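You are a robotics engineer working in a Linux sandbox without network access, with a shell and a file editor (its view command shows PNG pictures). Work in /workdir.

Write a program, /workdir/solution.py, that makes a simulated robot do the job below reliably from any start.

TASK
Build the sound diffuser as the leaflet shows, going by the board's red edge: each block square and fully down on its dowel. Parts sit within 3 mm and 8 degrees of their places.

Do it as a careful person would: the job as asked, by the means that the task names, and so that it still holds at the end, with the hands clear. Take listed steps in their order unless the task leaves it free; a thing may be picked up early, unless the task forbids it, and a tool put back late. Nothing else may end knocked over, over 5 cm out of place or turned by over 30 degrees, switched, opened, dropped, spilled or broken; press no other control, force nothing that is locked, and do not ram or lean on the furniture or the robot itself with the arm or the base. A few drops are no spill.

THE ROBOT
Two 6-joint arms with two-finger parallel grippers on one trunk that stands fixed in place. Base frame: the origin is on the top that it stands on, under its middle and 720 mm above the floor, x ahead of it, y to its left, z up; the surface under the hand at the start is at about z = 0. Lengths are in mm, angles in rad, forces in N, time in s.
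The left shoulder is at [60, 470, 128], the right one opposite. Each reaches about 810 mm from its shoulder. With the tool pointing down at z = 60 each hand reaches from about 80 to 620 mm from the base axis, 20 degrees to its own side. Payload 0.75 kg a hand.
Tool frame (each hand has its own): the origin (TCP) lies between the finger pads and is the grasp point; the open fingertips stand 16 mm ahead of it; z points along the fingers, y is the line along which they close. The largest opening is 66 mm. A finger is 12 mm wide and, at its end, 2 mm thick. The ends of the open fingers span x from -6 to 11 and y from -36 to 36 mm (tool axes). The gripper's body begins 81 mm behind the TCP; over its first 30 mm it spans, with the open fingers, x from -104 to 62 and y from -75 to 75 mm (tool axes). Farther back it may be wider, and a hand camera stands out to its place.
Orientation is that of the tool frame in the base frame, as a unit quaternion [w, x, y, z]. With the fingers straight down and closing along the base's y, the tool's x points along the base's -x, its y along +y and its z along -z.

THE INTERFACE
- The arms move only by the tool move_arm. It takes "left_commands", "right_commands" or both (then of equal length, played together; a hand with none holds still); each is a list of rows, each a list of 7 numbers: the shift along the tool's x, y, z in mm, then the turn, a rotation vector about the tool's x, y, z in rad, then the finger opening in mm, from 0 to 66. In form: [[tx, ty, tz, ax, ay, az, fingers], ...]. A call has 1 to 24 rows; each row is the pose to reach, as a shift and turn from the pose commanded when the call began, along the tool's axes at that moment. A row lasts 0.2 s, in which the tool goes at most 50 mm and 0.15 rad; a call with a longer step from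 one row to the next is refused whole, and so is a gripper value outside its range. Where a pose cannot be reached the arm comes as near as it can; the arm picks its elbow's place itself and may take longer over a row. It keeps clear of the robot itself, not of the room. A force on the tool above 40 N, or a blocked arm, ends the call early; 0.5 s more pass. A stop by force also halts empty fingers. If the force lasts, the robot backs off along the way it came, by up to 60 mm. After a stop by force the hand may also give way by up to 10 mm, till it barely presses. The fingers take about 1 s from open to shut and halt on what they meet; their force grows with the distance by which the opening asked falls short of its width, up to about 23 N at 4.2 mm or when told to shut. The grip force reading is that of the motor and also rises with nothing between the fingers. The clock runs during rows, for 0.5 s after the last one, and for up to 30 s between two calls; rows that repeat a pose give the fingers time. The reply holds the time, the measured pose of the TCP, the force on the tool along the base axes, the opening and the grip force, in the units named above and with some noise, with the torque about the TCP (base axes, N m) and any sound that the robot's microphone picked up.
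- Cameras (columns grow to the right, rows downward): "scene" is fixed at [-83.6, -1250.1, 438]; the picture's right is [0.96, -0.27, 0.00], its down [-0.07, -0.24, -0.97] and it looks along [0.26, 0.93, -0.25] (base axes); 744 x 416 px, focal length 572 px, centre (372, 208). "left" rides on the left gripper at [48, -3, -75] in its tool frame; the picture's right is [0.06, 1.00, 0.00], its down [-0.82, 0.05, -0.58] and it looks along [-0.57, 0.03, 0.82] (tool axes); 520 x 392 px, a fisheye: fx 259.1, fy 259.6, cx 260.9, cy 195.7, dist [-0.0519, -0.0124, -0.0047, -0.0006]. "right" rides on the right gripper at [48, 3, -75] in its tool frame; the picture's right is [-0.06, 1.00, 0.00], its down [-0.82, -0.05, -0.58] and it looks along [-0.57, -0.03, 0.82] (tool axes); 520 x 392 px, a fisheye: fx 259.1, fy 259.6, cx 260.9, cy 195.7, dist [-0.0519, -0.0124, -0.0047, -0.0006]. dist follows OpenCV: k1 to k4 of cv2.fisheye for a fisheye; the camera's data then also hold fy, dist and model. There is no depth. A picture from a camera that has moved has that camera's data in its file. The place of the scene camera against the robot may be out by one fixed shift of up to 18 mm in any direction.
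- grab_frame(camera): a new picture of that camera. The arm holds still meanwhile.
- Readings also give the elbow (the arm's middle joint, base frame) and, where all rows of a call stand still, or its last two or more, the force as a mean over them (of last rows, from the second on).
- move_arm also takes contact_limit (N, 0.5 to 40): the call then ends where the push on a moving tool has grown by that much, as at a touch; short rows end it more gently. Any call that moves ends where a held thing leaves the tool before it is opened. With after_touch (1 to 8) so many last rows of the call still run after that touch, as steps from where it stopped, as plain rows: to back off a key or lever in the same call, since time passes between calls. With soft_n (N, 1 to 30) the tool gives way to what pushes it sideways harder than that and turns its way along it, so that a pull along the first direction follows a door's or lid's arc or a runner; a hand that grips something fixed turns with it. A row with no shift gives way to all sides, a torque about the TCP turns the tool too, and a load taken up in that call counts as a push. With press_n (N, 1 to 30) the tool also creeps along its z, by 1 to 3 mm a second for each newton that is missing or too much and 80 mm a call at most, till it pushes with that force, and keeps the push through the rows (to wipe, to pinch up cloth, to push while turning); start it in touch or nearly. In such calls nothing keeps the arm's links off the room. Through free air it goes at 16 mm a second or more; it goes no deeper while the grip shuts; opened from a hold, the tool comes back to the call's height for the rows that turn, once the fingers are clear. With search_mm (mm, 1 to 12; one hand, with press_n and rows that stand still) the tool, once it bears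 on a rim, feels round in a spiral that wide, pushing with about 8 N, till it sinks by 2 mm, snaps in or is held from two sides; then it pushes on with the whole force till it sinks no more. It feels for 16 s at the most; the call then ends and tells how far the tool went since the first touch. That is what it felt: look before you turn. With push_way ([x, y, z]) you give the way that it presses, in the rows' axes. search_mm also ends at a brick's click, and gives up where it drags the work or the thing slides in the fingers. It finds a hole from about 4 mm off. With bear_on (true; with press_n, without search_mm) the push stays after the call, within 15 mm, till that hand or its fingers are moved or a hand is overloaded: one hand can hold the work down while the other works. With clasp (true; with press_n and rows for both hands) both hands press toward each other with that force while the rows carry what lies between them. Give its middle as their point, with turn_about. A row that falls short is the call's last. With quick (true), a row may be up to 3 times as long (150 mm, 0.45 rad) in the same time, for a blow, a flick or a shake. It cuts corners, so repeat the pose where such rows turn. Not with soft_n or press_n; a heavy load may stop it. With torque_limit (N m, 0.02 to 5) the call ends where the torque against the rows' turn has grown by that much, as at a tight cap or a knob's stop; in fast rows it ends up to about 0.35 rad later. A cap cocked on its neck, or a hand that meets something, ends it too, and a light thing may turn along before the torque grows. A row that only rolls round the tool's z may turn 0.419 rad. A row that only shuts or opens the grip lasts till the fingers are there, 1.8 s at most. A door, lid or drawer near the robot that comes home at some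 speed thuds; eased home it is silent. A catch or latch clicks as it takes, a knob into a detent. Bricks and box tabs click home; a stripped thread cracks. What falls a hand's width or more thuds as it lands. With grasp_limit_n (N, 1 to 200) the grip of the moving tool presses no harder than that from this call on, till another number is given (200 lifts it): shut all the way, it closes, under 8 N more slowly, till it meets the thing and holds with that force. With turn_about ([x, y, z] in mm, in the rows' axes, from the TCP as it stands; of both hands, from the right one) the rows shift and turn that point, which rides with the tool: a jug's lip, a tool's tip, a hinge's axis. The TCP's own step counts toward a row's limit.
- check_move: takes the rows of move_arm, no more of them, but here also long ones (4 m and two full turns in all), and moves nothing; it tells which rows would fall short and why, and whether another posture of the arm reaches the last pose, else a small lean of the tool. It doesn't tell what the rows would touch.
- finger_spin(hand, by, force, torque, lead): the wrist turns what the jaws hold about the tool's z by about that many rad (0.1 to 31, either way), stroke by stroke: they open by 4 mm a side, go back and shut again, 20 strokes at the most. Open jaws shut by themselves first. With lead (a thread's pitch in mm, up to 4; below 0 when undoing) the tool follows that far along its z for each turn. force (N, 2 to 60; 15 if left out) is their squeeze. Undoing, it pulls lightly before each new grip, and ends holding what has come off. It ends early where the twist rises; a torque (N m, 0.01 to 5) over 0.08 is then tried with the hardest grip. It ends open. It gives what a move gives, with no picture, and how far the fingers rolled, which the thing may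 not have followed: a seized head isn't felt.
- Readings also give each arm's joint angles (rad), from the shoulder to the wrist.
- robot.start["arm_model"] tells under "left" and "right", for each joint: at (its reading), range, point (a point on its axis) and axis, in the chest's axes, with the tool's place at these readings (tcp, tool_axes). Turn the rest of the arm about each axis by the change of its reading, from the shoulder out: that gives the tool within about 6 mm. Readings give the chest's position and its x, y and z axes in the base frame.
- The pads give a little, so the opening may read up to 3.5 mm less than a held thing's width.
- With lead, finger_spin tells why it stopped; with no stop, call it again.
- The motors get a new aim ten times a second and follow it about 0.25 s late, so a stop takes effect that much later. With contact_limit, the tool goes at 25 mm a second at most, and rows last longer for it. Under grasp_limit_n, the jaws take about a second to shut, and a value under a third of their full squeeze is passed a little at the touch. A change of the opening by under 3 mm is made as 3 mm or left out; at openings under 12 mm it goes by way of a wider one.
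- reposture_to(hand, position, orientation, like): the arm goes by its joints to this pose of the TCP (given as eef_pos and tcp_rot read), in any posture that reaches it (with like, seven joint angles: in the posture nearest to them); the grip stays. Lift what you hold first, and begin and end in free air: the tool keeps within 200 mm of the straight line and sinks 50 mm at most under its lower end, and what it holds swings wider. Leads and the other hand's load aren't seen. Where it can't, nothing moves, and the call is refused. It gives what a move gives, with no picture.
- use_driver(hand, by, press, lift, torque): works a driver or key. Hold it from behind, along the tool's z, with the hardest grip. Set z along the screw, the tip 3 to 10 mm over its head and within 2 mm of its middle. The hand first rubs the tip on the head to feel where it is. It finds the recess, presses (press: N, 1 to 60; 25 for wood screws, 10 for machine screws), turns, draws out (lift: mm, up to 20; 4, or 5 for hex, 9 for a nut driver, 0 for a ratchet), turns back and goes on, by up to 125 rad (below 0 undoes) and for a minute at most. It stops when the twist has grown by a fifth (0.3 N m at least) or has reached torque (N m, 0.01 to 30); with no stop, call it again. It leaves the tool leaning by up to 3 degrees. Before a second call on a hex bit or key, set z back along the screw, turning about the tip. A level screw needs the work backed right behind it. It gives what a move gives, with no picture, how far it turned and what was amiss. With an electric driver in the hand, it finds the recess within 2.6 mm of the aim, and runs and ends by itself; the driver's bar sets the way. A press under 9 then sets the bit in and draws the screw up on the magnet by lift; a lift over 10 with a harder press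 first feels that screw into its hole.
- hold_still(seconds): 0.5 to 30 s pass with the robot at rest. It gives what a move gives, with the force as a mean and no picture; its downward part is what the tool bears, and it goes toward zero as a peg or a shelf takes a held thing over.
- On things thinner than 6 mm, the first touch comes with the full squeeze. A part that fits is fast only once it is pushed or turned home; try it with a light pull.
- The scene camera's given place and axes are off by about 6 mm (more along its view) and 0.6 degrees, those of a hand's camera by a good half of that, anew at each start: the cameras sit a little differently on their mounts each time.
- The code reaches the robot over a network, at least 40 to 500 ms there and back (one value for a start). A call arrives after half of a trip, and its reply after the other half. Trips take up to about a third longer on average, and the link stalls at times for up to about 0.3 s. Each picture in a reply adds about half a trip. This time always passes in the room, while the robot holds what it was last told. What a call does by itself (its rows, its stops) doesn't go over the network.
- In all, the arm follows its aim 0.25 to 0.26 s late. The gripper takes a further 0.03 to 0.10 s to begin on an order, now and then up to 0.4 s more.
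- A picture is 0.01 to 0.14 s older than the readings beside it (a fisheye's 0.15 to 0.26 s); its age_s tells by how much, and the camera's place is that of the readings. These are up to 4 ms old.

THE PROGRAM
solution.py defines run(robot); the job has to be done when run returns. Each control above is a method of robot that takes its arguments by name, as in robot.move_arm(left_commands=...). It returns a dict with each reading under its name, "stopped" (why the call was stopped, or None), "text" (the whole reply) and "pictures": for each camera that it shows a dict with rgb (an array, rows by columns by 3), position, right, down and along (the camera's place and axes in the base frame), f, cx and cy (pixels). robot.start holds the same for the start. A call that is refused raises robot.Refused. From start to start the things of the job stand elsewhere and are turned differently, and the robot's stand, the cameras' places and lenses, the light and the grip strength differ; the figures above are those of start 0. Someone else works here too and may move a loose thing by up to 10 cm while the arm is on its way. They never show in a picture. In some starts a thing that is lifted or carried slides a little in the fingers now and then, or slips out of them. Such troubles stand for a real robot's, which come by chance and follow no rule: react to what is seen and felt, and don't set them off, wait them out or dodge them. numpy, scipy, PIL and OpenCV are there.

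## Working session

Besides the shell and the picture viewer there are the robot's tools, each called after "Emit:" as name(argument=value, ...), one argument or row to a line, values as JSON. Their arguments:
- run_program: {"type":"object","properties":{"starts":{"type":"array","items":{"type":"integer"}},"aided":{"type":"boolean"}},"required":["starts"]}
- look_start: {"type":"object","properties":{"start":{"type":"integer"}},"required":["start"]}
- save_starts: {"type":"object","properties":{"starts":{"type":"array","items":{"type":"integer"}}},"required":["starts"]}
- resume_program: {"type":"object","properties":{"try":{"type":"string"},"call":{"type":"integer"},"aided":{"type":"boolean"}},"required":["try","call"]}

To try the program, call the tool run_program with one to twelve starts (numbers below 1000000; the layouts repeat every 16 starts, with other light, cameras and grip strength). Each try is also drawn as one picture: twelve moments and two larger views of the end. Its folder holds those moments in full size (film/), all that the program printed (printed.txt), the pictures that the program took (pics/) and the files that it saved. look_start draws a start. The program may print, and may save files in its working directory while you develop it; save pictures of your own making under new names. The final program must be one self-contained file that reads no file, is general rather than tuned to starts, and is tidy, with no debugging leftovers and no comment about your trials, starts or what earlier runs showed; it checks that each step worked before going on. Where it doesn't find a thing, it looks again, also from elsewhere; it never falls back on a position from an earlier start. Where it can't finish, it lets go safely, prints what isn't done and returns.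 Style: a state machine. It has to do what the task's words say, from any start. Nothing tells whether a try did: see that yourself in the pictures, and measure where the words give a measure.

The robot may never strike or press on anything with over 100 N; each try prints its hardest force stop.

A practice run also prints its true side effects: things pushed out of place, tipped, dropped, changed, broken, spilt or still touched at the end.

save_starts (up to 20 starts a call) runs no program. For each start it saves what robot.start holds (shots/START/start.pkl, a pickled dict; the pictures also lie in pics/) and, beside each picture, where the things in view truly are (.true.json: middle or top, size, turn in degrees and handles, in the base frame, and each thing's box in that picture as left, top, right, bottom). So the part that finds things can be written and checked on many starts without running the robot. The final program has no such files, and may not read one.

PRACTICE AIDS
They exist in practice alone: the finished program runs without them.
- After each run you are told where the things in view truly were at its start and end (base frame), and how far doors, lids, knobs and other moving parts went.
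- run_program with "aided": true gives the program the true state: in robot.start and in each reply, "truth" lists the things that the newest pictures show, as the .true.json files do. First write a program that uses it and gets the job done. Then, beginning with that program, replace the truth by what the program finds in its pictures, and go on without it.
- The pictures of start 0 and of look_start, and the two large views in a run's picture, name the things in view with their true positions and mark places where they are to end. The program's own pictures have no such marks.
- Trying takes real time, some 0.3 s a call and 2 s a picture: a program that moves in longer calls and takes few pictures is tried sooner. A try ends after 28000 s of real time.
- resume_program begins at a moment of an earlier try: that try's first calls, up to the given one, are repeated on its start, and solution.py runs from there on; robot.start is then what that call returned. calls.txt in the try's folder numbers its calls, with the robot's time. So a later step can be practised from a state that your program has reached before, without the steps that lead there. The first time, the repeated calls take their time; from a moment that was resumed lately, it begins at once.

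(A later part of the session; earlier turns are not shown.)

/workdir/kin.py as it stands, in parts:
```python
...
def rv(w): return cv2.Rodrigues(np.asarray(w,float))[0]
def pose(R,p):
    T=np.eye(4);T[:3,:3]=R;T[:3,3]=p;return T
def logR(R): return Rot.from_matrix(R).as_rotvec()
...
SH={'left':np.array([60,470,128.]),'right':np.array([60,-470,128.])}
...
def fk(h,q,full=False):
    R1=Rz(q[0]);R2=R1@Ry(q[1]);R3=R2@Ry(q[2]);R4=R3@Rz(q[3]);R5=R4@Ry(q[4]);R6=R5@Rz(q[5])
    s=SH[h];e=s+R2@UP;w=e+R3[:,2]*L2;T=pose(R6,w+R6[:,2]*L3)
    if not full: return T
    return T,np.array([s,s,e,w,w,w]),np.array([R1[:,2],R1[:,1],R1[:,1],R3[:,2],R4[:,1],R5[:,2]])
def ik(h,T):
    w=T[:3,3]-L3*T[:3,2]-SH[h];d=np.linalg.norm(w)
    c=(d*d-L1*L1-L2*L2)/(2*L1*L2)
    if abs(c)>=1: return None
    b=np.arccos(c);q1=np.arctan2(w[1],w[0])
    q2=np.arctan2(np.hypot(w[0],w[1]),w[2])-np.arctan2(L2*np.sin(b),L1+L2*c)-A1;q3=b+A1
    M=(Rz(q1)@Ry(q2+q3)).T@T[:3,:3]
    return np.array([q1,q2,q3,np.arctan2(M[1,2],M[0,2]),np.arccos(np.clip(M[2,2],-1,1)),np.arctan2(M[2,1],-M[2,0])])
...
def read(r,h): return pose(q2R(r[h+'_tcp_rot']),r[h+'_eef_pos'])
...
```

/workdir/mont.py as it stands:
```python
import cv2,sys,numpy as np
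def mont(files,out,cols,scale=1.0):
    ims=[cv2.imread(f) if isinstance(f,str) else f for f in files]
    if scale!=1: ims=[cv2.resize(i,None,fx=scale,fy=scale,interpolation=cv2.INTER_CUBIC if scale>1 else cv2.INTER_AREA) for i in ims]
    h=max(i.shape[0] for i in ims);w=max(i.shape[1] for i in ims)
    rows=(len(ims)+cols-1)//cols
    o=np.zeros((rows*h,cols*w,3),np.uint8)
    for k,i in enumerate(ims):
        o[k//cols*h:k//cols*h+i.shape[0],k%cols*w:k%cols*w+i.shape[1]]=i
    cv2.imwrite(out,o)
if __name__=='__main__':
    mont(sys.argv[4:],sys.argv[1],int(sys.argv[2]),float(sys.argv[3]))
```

```bash
cd /workdir && cut -c1-110 runs/007_start0/printed.txt | sed -n 3,80p; ls runs/007_start0/pics/*left.png; python3 mont.py v/a.png 2 1.5 $(ls runs/007_start0/pics/*left.png | tail -4)
```

```text
go [-0.4 -1.8 -4.3] [-2.4 10.6 -2.5 0.0 4.3 1.4] [0.6 -0.4 2.2] 7.9
r0.50 [-0.9 -1.8 -4.7] [-2.4 8.5 3.2 0.0 0.7 1.4] [2.3 -0.5 1.2] 8.8
r1.00 [-1.8 -1.4 -5.3] [-2.4 6.4 6.9 0.0 -0.9 1.4] [-0.5 0.2 1.6] 9.6
r1.50 [-2.3 -1.4 -5.7] [-2.4 6.3 10.6 0.0 -2.6 1.4] [-1.4 -0.2 2.3] 10.4
r2.00 [-3.3 -1.6 -8.0] [-2.4 7.2 14.4 0.0 -4.2 1.4] [-6.5 -0.8 0.3] 11.3
r2.50 [-3.7 -1.5 -8.1] [-2.4 5.1 18.2 0.0 -5.8 1.4] [-6.4 0.7 -1.0] 12.1
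r3.00 [-4.3 -1.5 -9.1] [-2.4 5.0 21.9 0.0 -5.5 1.4] [-8.8 -0.5 -1.0] 12.9
r3.50 [-5.1 -1.6 -10.2] [-2.4 5.8 23.7 0.0 -5.2 1.4] [-10.4 -0.0 -0.4] 13.8
r4.00 [-4.7 -1.5 -10.5] [-2.4 7.7 20.6 0.0 -3.8 1.4] [-10.7 -0.4 -1.2] 14.7
r4.50 [-5.1 -1.4 -10.4] [-2.4 7.5 24.4 0.0 -5.5 1.4] [-10.2 0.7 -0.7] 15.5
r5.00 [-4.8 -1.6 -10.8] [-2.4 8.4 21.2 0.0 -3.2 1.4] [-10.0 0.9 -1.3] 16.4
r5.50 [-4.4 -1.4 -9.9] [-2.4 10.2 16.1 0.0 0.1 1.4] [-11.1 -0.2 -0.9] 17.2
r6.00 [-4.0 -1.6 -10.1] [-2.4 11.0 13.0 0.0 0.4 1.4] [-10.6 -0.5 -1.3] 18.0
r5.50 [-3.0 -1.6 -10.1] [-2.4 13.2 9.1 0.0 0.1 1.4] [-1.5 -0.6 1.1] 18.8
r5.00 [-2.2 -1.4 -10.1] [-2.4 15.4 5.2 0.0 -0.2 1.4] [2.0 0.6 0.9] 19.7
r4.50 [-1.7 -1.4 -10.3] [-2.4 19.5 1.4 0.0 1.5 1.4] [2.4 0.1 1.3] 20.5
r4.00 [-1.3 -1.4 -11.1] [-2.4 21.7 -0.4 0.0 0.2 1.4] [5.8 0.7 1.0] 21.3
r3.50 [-2.3 -1.4 -14.2] [-2.4 23.8 7.7 0.0 -4.2 -0.6] [7.3 -0.3 1.2] 22.1
r3.00 [-2.1 -1.5 -15.1] [-2.4 24.0 5.9 0.0 -2.5 -0.6] [7.9 0.9 1.2] 23.0
r2.50 [-1.8 -1.4 -15.1] [-2.4 26.1 4.2 0.0 -0.8 -0.6] [7.4 0.3 0.8] 23.8
r2.00 [-1.9 -1.3 -16.0] [-2.4 28.2 3.4 0.0 -0.2 -0.6] [8.2 -0.3 0.1] 24.6
r1.50 [-2.3 -1.2 -17.1] [-2.4 30.3 3.6 0.0 -0.6 -0.6] [9.6 0.5 0.0] 25.4
r1.00 [-2.6 -1.3 -19.3] [-2.4 32.4 7.9 0.0 -3.9 -0.6] [11.7 0.7 0.0] 26.2
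r0.50 [-3.2 -1.4 -21.0] [-2.4 34.5 10.2 -2.0 -6.3 -0.6] [11.5 0.8 -0.8] 27.1
r0.00 [-2.9 -1.3 -20.7] [-2.4 34.6 7.5 -2.0 -4.7 -0.6] [11.1 -0.2 -0.8] 28.0
tiny [-3.1 -1.4 -20.6] [-2.4 34.5 7.6 -2.0 -4.8 -0.6] [10.8 -0.2 -0.7] 28.8
tiny [-3.1 -1.3 -20.6] [-2.4 34.4 9.8 -2.0 -4.8 -0.6] [11.8 -0.2 -0.3] 29.7
tiny [-3.2 -1.3 -20.5] [-2.4 33.5 9.6 -2.0 -4.8 -0.6] [10.6 0.3 0.5] 30.5
tiny [-3.1 -1.4 -20.4] [-2.4 33.4 9.8 -2.0 -4.8 -0.6] [9.8 -0.8 -0.9] 31.3
tiny [-3.2 -1.3 -20.3] [-2.4 33.5 9.6 -2.0 -4.8 -0.6] [10.0 0.0 -0.3] 32.2
tiny [-3.2 -1.3 -20.2] [-2.4 33.4 11.8 -2.0 -4.8 -0.6] [8.4 0.3 -0.3] 33.0
tiny [-3.2 -1.2 -20.1] [-2.4 33.5 11.6 -2.0 -4.8 -0.6] [8.8 0.7 -1.0] 33.8
tiny [-3.3 -1.3 -20.0] [-2.4 31.4 11.8 -2.0 -4.8 -0.6] [8.4 0.2 -0.4] 34.6
small [-3.5 -1.3 -19.9] [-2.4 30.8 13.0 -2.0 -5.3 -0.6] [8.7 -0.7 -0.5] 35.4
small [-3.9 -1.0 -19.9] [-2.4 29.9 14.5 -2.0 -6.0 -0.6] [8.7 -0.0 -1.5] 36.2
small [-4.0 -1.1 -19.8] [-2.4 30.8 13.0 -2.0 -5.3 -0.6] [4.9 -0.2 -1.1] 37.1
small [-4.2 -1.0 -19.6] [-2.4 29.9 14.5 -2.0 -4.0 -0.6] [5.1 0.3 -1.3] 37.9
small [-4.6 -1.4 -19.2] [-2.4 28.8 13.0 -2.0 -1.3 -0.6] [0.9 -0.0 -2.3] 38.7
small [-4.6 -1.3 -19.0] [-2.4 27.9 14.5 -2.0 -2.0 -0.6] [4.7 -0.5 -1.8] 39.5
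small [-4.5 -1.3 -18.9] [-2.4 28.8 13.0 -2.0 -1.3 -0.6] [4.8 -0.7 -1.3] 40.4
small [-4.6 -1.2 -18.8] [-2.4 27.9 14.5 -2.0 -2.0 -0.6] [5.5 1.2 -1.2] 41.2
updown [-4.5 -0.9 -18.5] [-0.4 29.6 11.5 -2.0 0.3 -0.6] [1.6 0.2 -1.1] 42.3
updown [-4.3 -1.0 -18.3] [-0.4 29.6 11.5 -2.0 0.3 -0.6] [2.4 0.1 -0.9] 43.3
updown [-4.0 -0.9 -18.4] [-0.4 27.6 11.5 -2.0 -0.7 -0.6] [5.3 -0.8 -1.3] 44.3
updown [-4.2 -0.9 -18.2] [-0.4 27.6 11.5 -2.0 0.3 -0.6] [2.1 -0.2 -0.7] 45.3
updown [-4.1 -0.9 -18.0] [-0.4 27.6 11.5 -2.0 0.3 -0.6] [2.3 -0.2 -1.1] 46.3
updown [-4.1 -0.9 -17.6] [-0.4 27.6 9.5 -2.0 0.3 -0.6] [2.1 -0.8 -0.9] 47.4
updown [-4.1 -0.9 -17.4] [-0.4 27.6 9.5 -2.0 0.3 -0.6] [0.9 -0.5 -1.6] 48.4
updown [-4.0 -0.9 -17.2] [-0.4 27.6 9.5 -2.0 0.3 -0.6] [1.1 0.7 -0.4] 49.5
updownhold [-3.7 -0.6 -17.1] [-0.4 27.6 9.5 -2.0 0.3 -0.6] [2.3 0.4 -0.6] 50.9
updownhold [-3.4 -0.6 -17.0] [-0.4 26.6 9.5 -2.0 -0.7 -0.6] [7.9 -0.0 -0.7] 52.3
updownhold [-3.4 -0.5 -16.8] [-0.4 26.6 9.5 -2.0 -0.7 -0.6] [5.6 -0.2 0.0] 53.7
updownhold [-3.4 -0.5 -16.7] [-0.4 26.6 9.5 -2.0 -0.7 -0.6] [1.9 0.5 -1.2] 55.2
updownhold [-3.5 -0.5 -16.5] [-0.4 26.6 9.5 -2.0 -0.7 -0.6] [3.1 -0.3 -0.5] 56.6
updownhold [-3.4 -0.5 -16.3] [-0.4 26.6 9.5 -2.0 -0.7 -0.6] [4.7 -0.5 0.5] 58.0
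updownhold [-3.5 -0.5 -16.1] [-0.4 24.6 9.5 -2.0 -0.7 -0.6] [0.8 -0.3 -1.0] 59.5
updownhold [-3.5 -0.4 -16.0] [-0.4 24.6 9.5 -2.0 -0.7 -0.6] [1.6 0.7 -0.3] 60.9
z-1 [-3.2 -0.4 -14.7] [-0.4 23.9 7.3 -2.0 0.2 -0.6] [2.5 0.1 -0.5] 61.8
z-2 [-2.9 -0.4 -13.7] [-0.4 23.3 5.1 -2.0 1.0 -0.6] [1.7 1.0 -0.9] 62.6
z-3 [-2.7 -0.4 -12.7] [-0.4 22.6 2.9 -2.0 1.9 -0.6] [2.3 0.1 0.5] 63.4
z-4 [-2.1 -0.6 -12.2] [-0.4 21.9 2.8 -2.0 -0.3 -0.6] [7.0 0.5 0.8] 64.2
z-5 [-2.2 -0.5 -11.2] [-0.4 21.2 0.7 -2.0 2.6 -0.6] [2.4 -0.3 0.9] 65.1
z-6 [-1.7 -0.5 -10.3] [-0.4 20.5 0.6 -2.0 3.4 -0.6] [5.2 0.9 1.2] 65.9
z-7 [-2.2 -0.5 -11.6] [-0.4 19.7 3.5 -2.0 0.2 -0.6] [6.4 -0.5 1.2] 66.7
z-8 [-2.5 -0.5 -11.4] [-0.4 19.0 6.4 -2.0 -1.0 -0.6] [5.5 0.4 1.1] 67.5
z-9 [-2.2 -0.5 -10.5] [-0.4 18.3 4.3 -2.0 -0.2 -0.6] [3.3 0.3 1.8] 68.3
z-10 [-2.0 -0.6 -10.2] [-0.4 17.5 4.3 -2.0 -0.4 -0.6] [5.5 0.0 0.9] 69.2
z-11 [-2.3 -0.4 -10.2] [-0.4 16.7 5.3 -2.0 0.4 -0.6] [2.9 -0.4 0.5] 70.0
z-12 [-2.4 -0.4 -9.9] [-0.4 16.0 5.2 -2.0 -1.8 -0.6] [5.1 0.6 2.5] 70.9
z-13 [-2.2 -0.4 -9.1] [-0.4 15.2 5.3 -2.0 -1.0 -0.6] [5.2 0.6 1.4] 71.7
z-14 [-1.9 -0.4 -8.3] [-0.4 14.4 3.3 -2.0 -0.2 -0.6] [3.6 0.3 1.6] 72.5
z-15 [-1.9 -0.4 -7.4] [-0.4 13.6 1.3 -2.0 2.5 -0.6] [2.7 -0.8 1.9] 73.3
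z-16 [-2.7 -0.4 -8.9] [-0.4 12.7 8.4 -2.0 -1.7 -0.6] [2.9 -0.4 1.2] 74.2
z-17 [-2.6 -0.4 -9.3] [-0.4 11.9 9.5 -2.0 -2.0 -0.6] [4.7 0.4 1.1] 75.0
z-18 [-2.6 -0.4 -8.4] [-0.4 11.1 7.5 -2.0 -1.2 -0.6] [0.1 -0.0 1.2] 75.8
z-19 [-2.6 -0.3 -7.6] [-0.4 10.2 5.7 -2.0 1.5 -0.6] [0.4 -0.0 1.8] 76.7
z-20 [-2.0 -0.3 -6.7] [-0.4 9.4 5.8 -2.0 1.3 -0.6] [0.9 -0.2 2.1] 77.7
go [-0.4 -1.2 -20.5] [-2.4 32.5 11.5 -2.0 -2.6 1.4] [-4.8 -0.4 -1.6] 78.9
runs/007_start0/pics/000_left.png
runs/007_start0/pics/113_left.png
runs/007_start0/pics/115_left.png
runs/007_start0/pics/118_left.png
runs/007_start0/pics/120_left.png
```

View /workdir/v/a.png

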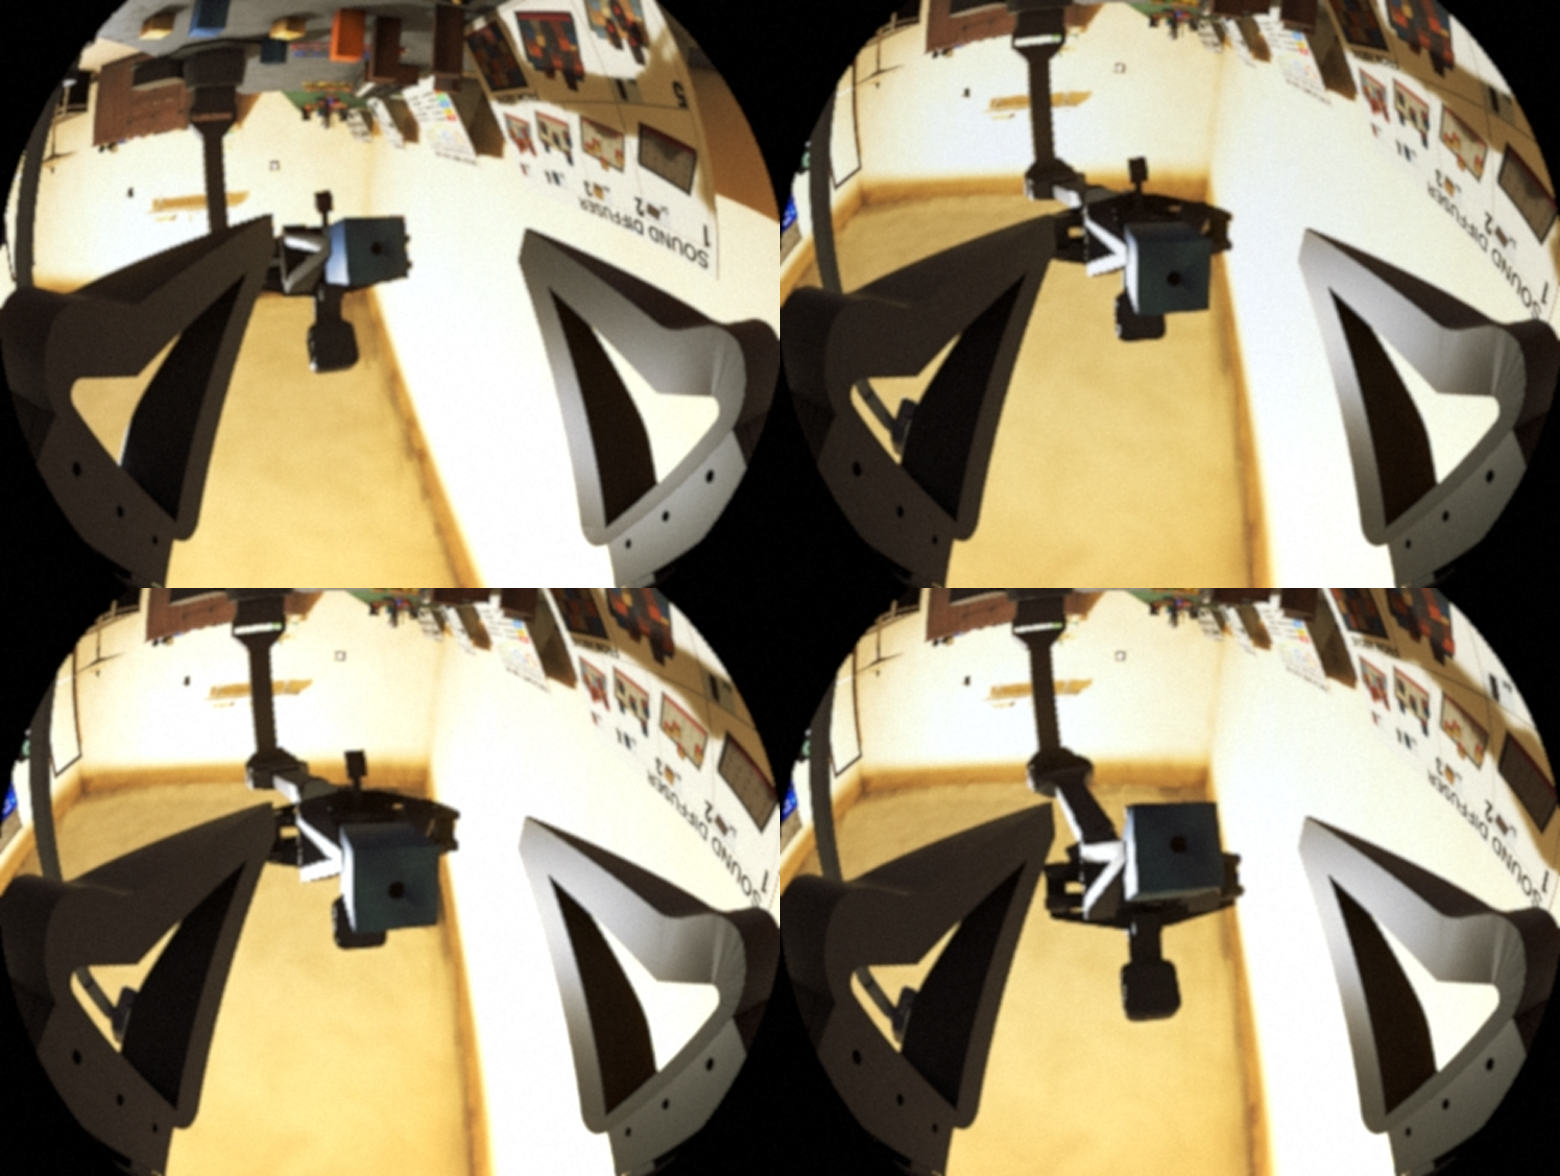

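```bash
cd /workdir && cat > t11.py <<'E'
from kin import *
np.set_printoptions(precision=1,suppress=True,linewidth=200)
for s in (0,2,7):
  st,log=pickle.load(open(f'runs/004_start{s}/log.pkl','rb'))
  for h in SH:
    D=[];prev=None
    for e in log:
        if e[0]=='pic' or e[1]!=h: continue
        r=e[3]
        if any('out of reach' in k for k in r): break
        qc=ik(h,e[2]);qr=ik(h,read(r,h))
        if prev is not None and qc is not None and qr is not None:
            Tm=pose(e[2][:3,:3]@rv(.1*logR(e[2][:3,:3].T@prev[:3,:3])),e[2][:3,3]*.9+.1*prev[:3,3]);qm=ik(h,Tm)
            if qm is not None:
                T,P,A=fk(h,qr,True);u=np.array([np.cos(qr[0]),np.sin(qr[0]),0]);c=P[3]+T[:3,2]*60
                D.append((qr-qc,qc-qm,[0,(c-P[0])@u+.8*(P[2]-P[0])@u,(c-P[2])@u,np.cross(T[:3,2],[0,0,-100])@A[3],np.cross(T[:3,2],[0,0,-100])@A[4],0]))
        prev=e[2]
    d,v,g=[np.array(a) for a in zip(*D)];o=[]
    for j in range(6):
        k=abs(v[:,j])>.004;A=np.c_[g[k,j]/100,-np.sign(v[k,j])];x=np.linalg.lstsq(A,d[k,j]*1000,rcond=None)[0];o.append(np.r_[x,np.median(abs(A@x-d[k,j]*1000))*1.5])
    print(s,h,len(D),*o)
E
python3 t11.py; python3 - <<'E'
import pickle,numpy as np
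for s in range(16):
    st=pickle.load(open(f'/workdir/shots/{s}/start.pkl','rb'))
    print(s,st['left_eef_pos'],st['right_eef_pos'],st['chest position'],np.round(st['left_joint angles'],2))
print(st['arm_model']['left'])
E
```

```text
0 left 64 [0.  2.5 3.6] [-1.2  5.8  7.1] [3.3 5.  7.2] [-1.7  1.6  5.7] [8.  2.8 8.3] [0.  5.8 4.9]
0 right 64 [0.  2.2 3.8] [ 1.7 10.6  5.9] [-0.8  8.4  6.5] [1.4 4.5 6.5] [13.2  1.2  3. ] [0.  4.7 3.6]
2 left 64 [0.  2.6 3.5] [-0.9  6.9  5.7] [2.9 7.9 2.7] [-10.9   3.2   6.3] [10.9  1.1  4.5] [0.  5.2 5.6]
2 right 64 [0.  2.  4.2] [2.2 7.5 8.7] [-0.8  1.9  9.2] [-25.7   3.6  17.6] [13.  -3.   7.7] [0.  5.4 4.7]
7 left 64 [0.  2.3 3.2] [ 0.8 10.2  5.5] [1.  7.7 9.1] [3.2 2.  6.5] [-3.6  2.3  5.9] [0.  5.7 4.1]
7 right 64 [0.  2.3 3.8] [0.6 8.3 6.2] [1.  5.7 6.2] [-12.    4.2   7.1] [19.5 -0.5  6. ] [0.  4.2 3.8]
0 [351.9, 27.6, 212.7] [296.9, -193.3, 293.5] [-0.1, 0.0, 128.0] [0.99 0.86 0.   0.26 0.   2.05 0.98]
1 [342.3, 83.3, 213.7] [321.4, -144.3, 213.7] [0.1, 0.2, 127.9] [0.94 0.46 0.   0.97 0.   1.74 0.93]
2 [349.6, 42.1, 212.3] [396.3, -355.9, 268.4] [-0.0, -0.1, 128.0] [0.98 0.68 0.   0.6  0.   1.89 0.97]
3 [341.5, 87.0, 213.5] [405.7, -283.9, 214.6] [-0.2, 0.1, 128.0] [0.94 0.44 0.   1.   0.   1.73 0.93]
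4 [371.2, 191.0, 214.1] [339.2, -94.0, 213.6] [-0.1, -0.1, 127.9] [0.73 0.22 0.   1.34 0.   1.61 0.73]
5 [286.7, 20.7, 213.3] [328.2, -311.0, 302.0] [-0.0, 0.1, 127.9] [1.1  0.59 0.   0.76 0.   1.82 1.09]
6 [398.9, 252.3, 214.7] [341.9, -80.0, 212.9] [0.1, -0.1, 128.0] [0.57 0.16 0.   1.41 0.   1.59 0.56]
7 [311.6, 166.9, 285.5] [333.6, -110.1, 213.6] [0.2, -0.0, 127.9] [0.88 0.16 0.   1.17 0.   1.83 0.87]
8 [349.4, 48.0, 212.4] [394.6, -469.2, 207.6] [-0.0, 0.1, 128.0] [0.97 0.64 0.   0.66 0.   1.86 0.96]
9 [332.8, 118.8, 253.7] [310.6, -167.9, 284.5] [-0.0, 0.0, 128.0] [0.91 0.34 0.   1.02 0.   1.8  0.9 ]
10 [334.9, 110.0, 213.6] [278.1, -218.6, 308.9] [0.1, 0.1, 127.8] [0.92 0.35 0.   1.14 0.   1.67 0.91]
11 [383.6, 233.6, 214.2] [273.9, -89.9, 267.5] [0.1, 0.0, 128.1] [0.63 0.16 0.   1.42 0.   1.59 0.63]
12 [322.7, 142.8, 214.4] [315.5, -157.6, 214.2] [-0.1, -0.0, 128.0] [0.89 0.22 0.   1.33 0.   1.61 0.89]
13 [367.8, 197.8, 214.1] [328.6, -124.9, 214.3] [-0.1, -0.1, 128.0] [0.72 0.19 0.   1.37 0.   1.6  0.72]
14 [324.4, 140.0, 214.2] [265.4, -111.7, 269.2] [-0.1, -0.0, 127.9] [0.9  0.23 0.   1.31 0.   1.62 0.89]
15 [339.9, 94.2, 213.4] [309.5, -169.9, 269.3] [-0.2, -0.1, 128.0] [0.93 0.42 0.   1.04 0.   1.71 0.92]
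{'at': [0.93078, 0.41521, 0.0, 1.03969, 0.00017, 1.70955, 0.92415], 'range': [[-3.05433, 3.05433], [-1.81514, 1.22173], [0.0, 0.0], [0.03491, 3.10669], [-3.05433, 3.05433], [-1.8326, 2.19911], [-3.05433, 3.05433]], 'point': [[60.0, 470.0, -48.0], [60.0, 470.0, 0.0], [60.0, 470.0, 0.0], [164.8, 329.2, 250.5], [283.5, 169.9, 273.6], [342.8, 90.2, 285.2], [341.3, 92.1, 180.5]], 'axis': [[0.0, 0.0, -1.0], [0.8021, 0.5972, 0.0], [0.0, 0.0, 0.0], [0.8021, 0.5972, 0.0], [-0.5932, 0.7967, -0.1156], [0.8021, 0.5972, -0.0002], [0.0139, -0.0183, 0.9997]], 'slides': [False, False, False, False, False, False, False], 'tcp': [340.1, 93.8, 85.5], 'tool_axes': [[-0.9999, 0.0058, 0.0132], [0.006, 0.9998, 0.0182], [-0.0131, 0.0183, -0.9997]]}
```

```bash
mkdir -p /workdir/src && cd /workdir && cat > src/1_geometry.py <<'E'
"""Builds the sound diffuser that the leaflet shows.

The hand cameras find the board, the leaflet and the blocks. Every picture also refines
the arms' calibration, so that a held block can be steered onto its dowel by sight.
Lengths are in mm and angles in rad.
"""
import itertools
from collections import Counter, namedtuple

import cv2
import numpy as np
from scipy.optimize import linear_sum_assignment
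from scipy.spatial.transform import Rotation

DEG = np.pi / 180


# ---------------------------------------------------------------- geometry

def rot(vector):
    return cv2.Rodrigues(np.asarray(vector, float))[0]


def rot_vector(R):
    return Rotation.from_matrix(R).as_rotvec()


def rot_y(angle):
    c, s = np.cos(angle), np.sin(angle)
    return np.array([[c, 0, s], [0, 1, 0], [-s, 0, c]])


def rot_z(angle):
    c, s = np.cos(angle), np.sin(angle)
    return np.array([[c, -s, 0], [s, c, 0], [0, 0, 1]])


def pose(position=(0, 0, 0), R=None):
    T = np.eye(4)
    T[:3, 3] = position
    if R is not None:
        T[:3, :3] = R
    return T


def inverse(T):
    return pose(-T[:3, :3].T @ T[:3, 3], T[:3, :3].T)


def apply(T, points):
    return points @ T[:3, :3].T + T[:3, 3]


def raised(T, height):
    return pose((0, 0, height)) @ T


def grid(*axes):
    """All combinations of the given values, one in each row."""
    return np.stack(np.meshgrid(*axes, indexing="ij"), -1).reshape(-1, len(axes)).astype(float)


# ---------------------------------------------------------------- kinematics

UPPER_ARM = np.array([59.55, 0, 300])
FOREARM, HAND_LENGTH = 300, 199.74
JOINT_LOW = np.array([-2.9, -1.7, 0.55, -1.5, 0.35, -2.85])
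JOINT_HIGH = np.array([2.9, 1.15, 2.95, 1.5, 2.12, 2.85])


def forward(q):
    """The tool's pose from the shoulder, and a point and the axis of each joint."""
    waist = rot_z(q[0])
    upper = waist @ rot_y(q[1])
    fore = upper @ rot_y(q[2]) @ rot_z(q[3])
    hand = fore @ rot_y(q[4]) @ rot_z(q[5])
    elbow = upper @ UPPER_ARM
    wrist = elbow + FOREARM * fore[:, 2]
    points = np.array([0 * elbow, 0 * elbow, elbow, wrist, wrist, wrist])
    axes = np.array([waist[:, 2], waist[:, 1], waist[:, 1], fore[:, 2], fore[:, 1], hand[:, 2]])
    return pose(wrist + HAND_LENGTH * hand[:, 2], hand), points, axes


def backward(T):
    """The joint angles for a tool pose given from the shoulder; stretched out if too far."""
    wrist = T[:3, 3] - HAND_LENGTH * T[:3, 2]
    upper, kink = np.linalg.norm(UPPER_ARM), np.arctan2(UPPER_ARM[0], UPPER_ARM[2])
    cosine = np.clip((wrist @ wrist - upper ** 2 - FOREARM ** 2) / (2 * upper * FOREARM), -1, 1)
    bend = np.arccos(cosine)
    waist = np.arctan2(wrist[1], wrist[0])
    shoulder = (np.arctan2(np.hypot(wrist[0], wrist[1]), wrist[2]) - kink
                - np.arctan2(FOREARM * np.sin(bend), upper + FOREARM * cosine))
    M = (rot_z(waist) @ rot_y(shoulder + bend + kink)).T @ T[:3, :3]
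    return np.array([waist, shoulder, bend + kink, np.arctan2(M[1, 2], M[0, 2]),
                     np.arccos(np.clip(M[2, 2], -1, 1)), np.arctan2(M[2, 1], -M[2, 0])])


def tool_pose(position, heading, tilt=0.0):
    """Fingers down and leaning by tilt toward heading; the camera is on the other side."""
    return pose(position, rot_z(heading) @ rot_y(np.pi - tilt))
E
cat > body.py <<'E'
import pickle
VIEWS=[(300,70,235,70,10),(320,50,205,90,5),(270,40,200,25,0),(320,90,200,-5,35),(330,0,200,0,45),(380,160,175,125,20),(430,270,230,0,0),(490,350,220,10,10),(380,400,230,90,0),(250,320,230,0,0),(140,200,230,90,0),(170,80,215,80,5),(250,130,170,50,20)]
def run(robot):
    log=[];cmd={}
    def rep(h,T):
        s=1 if h=='left' else -1;S=np.array([60,470*s,128]);q=backward(pose(-S)@T);sg=np.array([-s,1,1,-s,1,-s])
        r=robot.reposture_to(hand=h,position=T[:3,3].tolist(),orientation=Rotation.from_matrix(T[:3,:3]).as_quat()[[3,0,1,2]].tolist(),like=np.insert(q*sg,2,0).tolist());cmd[h]=pose(-S)@T
    def go(h,T):
        s=1 if h=='left' else -1;T=pose([-60,-470*s,-128])@T;A=cmd[h];qa,qb=backward(A),backward(T)
        n=max(np.linalg.norm(T[:3,3]-A[:3,3])/44,sum(np.linalg.norm(rot_vector(forward(qa+(qb-qa)*i/10)[0][:3,:3].T@forward(qa+(qb-qa)*(i+1)/10)[0][:3,:3])) for i in range(10))/.12,1.2)
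        t=np.r_[np.linspace(0,1-.8/n,int(np.ceil(n-.8))+1)[1:],1-.3/n,1-.1/n,1]
        P=[pose(A[:3,3]+(T[:3,3]-A[:3,3])*a,forward(qa+(qb-qa)*a)[0][:3,:3]) for a in t]
        for i in range(0,len(P),24):
            D=[inverse(cmd[h])@Y for Y in P[i:i+24]];r=robot.move_arm(**{h+'_commands':[[*d[:3,3].tolist(),*rot_vector(d[:3,:3]).tolist(),66] for d in D]});cmd[h]=P[i:i+24][-1]
        log.append((h,qb,qb-backward(P[-3]),r,robot.grab_frame(camera=h)))
    park={h:tool_pose([260,330*s,230],-30*s*DEG) for h,s in(('left',1),('right',-1))}
    for h in park: rep(h,park[h])
    for h,s in(('left',1),('right',-1)):
        for x,y,z,a,t in VIEWS: go(h,tool_pose([x,y*s,z],-s*a*DEG,t*DEG))
        go(h,park[h])
    pickle.dump((robot.start,log),open('log.pkl','wb'))
E
cat src/1_geometry.py body.py > solution.py; python3 - <<'E'
exec(open('/workdir/solution.py').read())
for x,y,z,a,t in VIEWS: print(backward(pose([-60,470,-128])@tool_pose([x,-y,z],a*DEG,t*DEG)).round(2))
E
df -h /workdir | tail -1
```

```text
[ 1.02  0.26  1.22  0.04  1.5  -0.21]
[ 1.    0.44  1.04  0.05  1.59 -0.57]
[ 1.12  0.43  1.06 -0.    1.65  0.68]
[ 1.21  0.21  1.52 -0.61  1.29  1.44]
[ 1.3   0.47  1.19 -0.78  1.32  1.45]
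[ 0.62  0.29  1.4   0.35  1.46 -1.61]
[ 0.5   0.21  1.29 -0.    1.64  0.5 ]
[ 0.28  0.18  1.38 -0.02  1.41  0.11]
[ 0.22 -0.11  1.69  0.    1.56 -1.36]
[ 0.67 -0.39  1.95 -0.    1.58  0.67]
[ 1.28 -0.26  1.84  0.    1.56 -0.29]
[ 1.29  0.1   1.5   0.01  1.46 -0.11]
[ 1.1  -0.09  1.91 -0.09  0.98  0.27]
/dev/vda        252G  1.8G   80G   3% /
```

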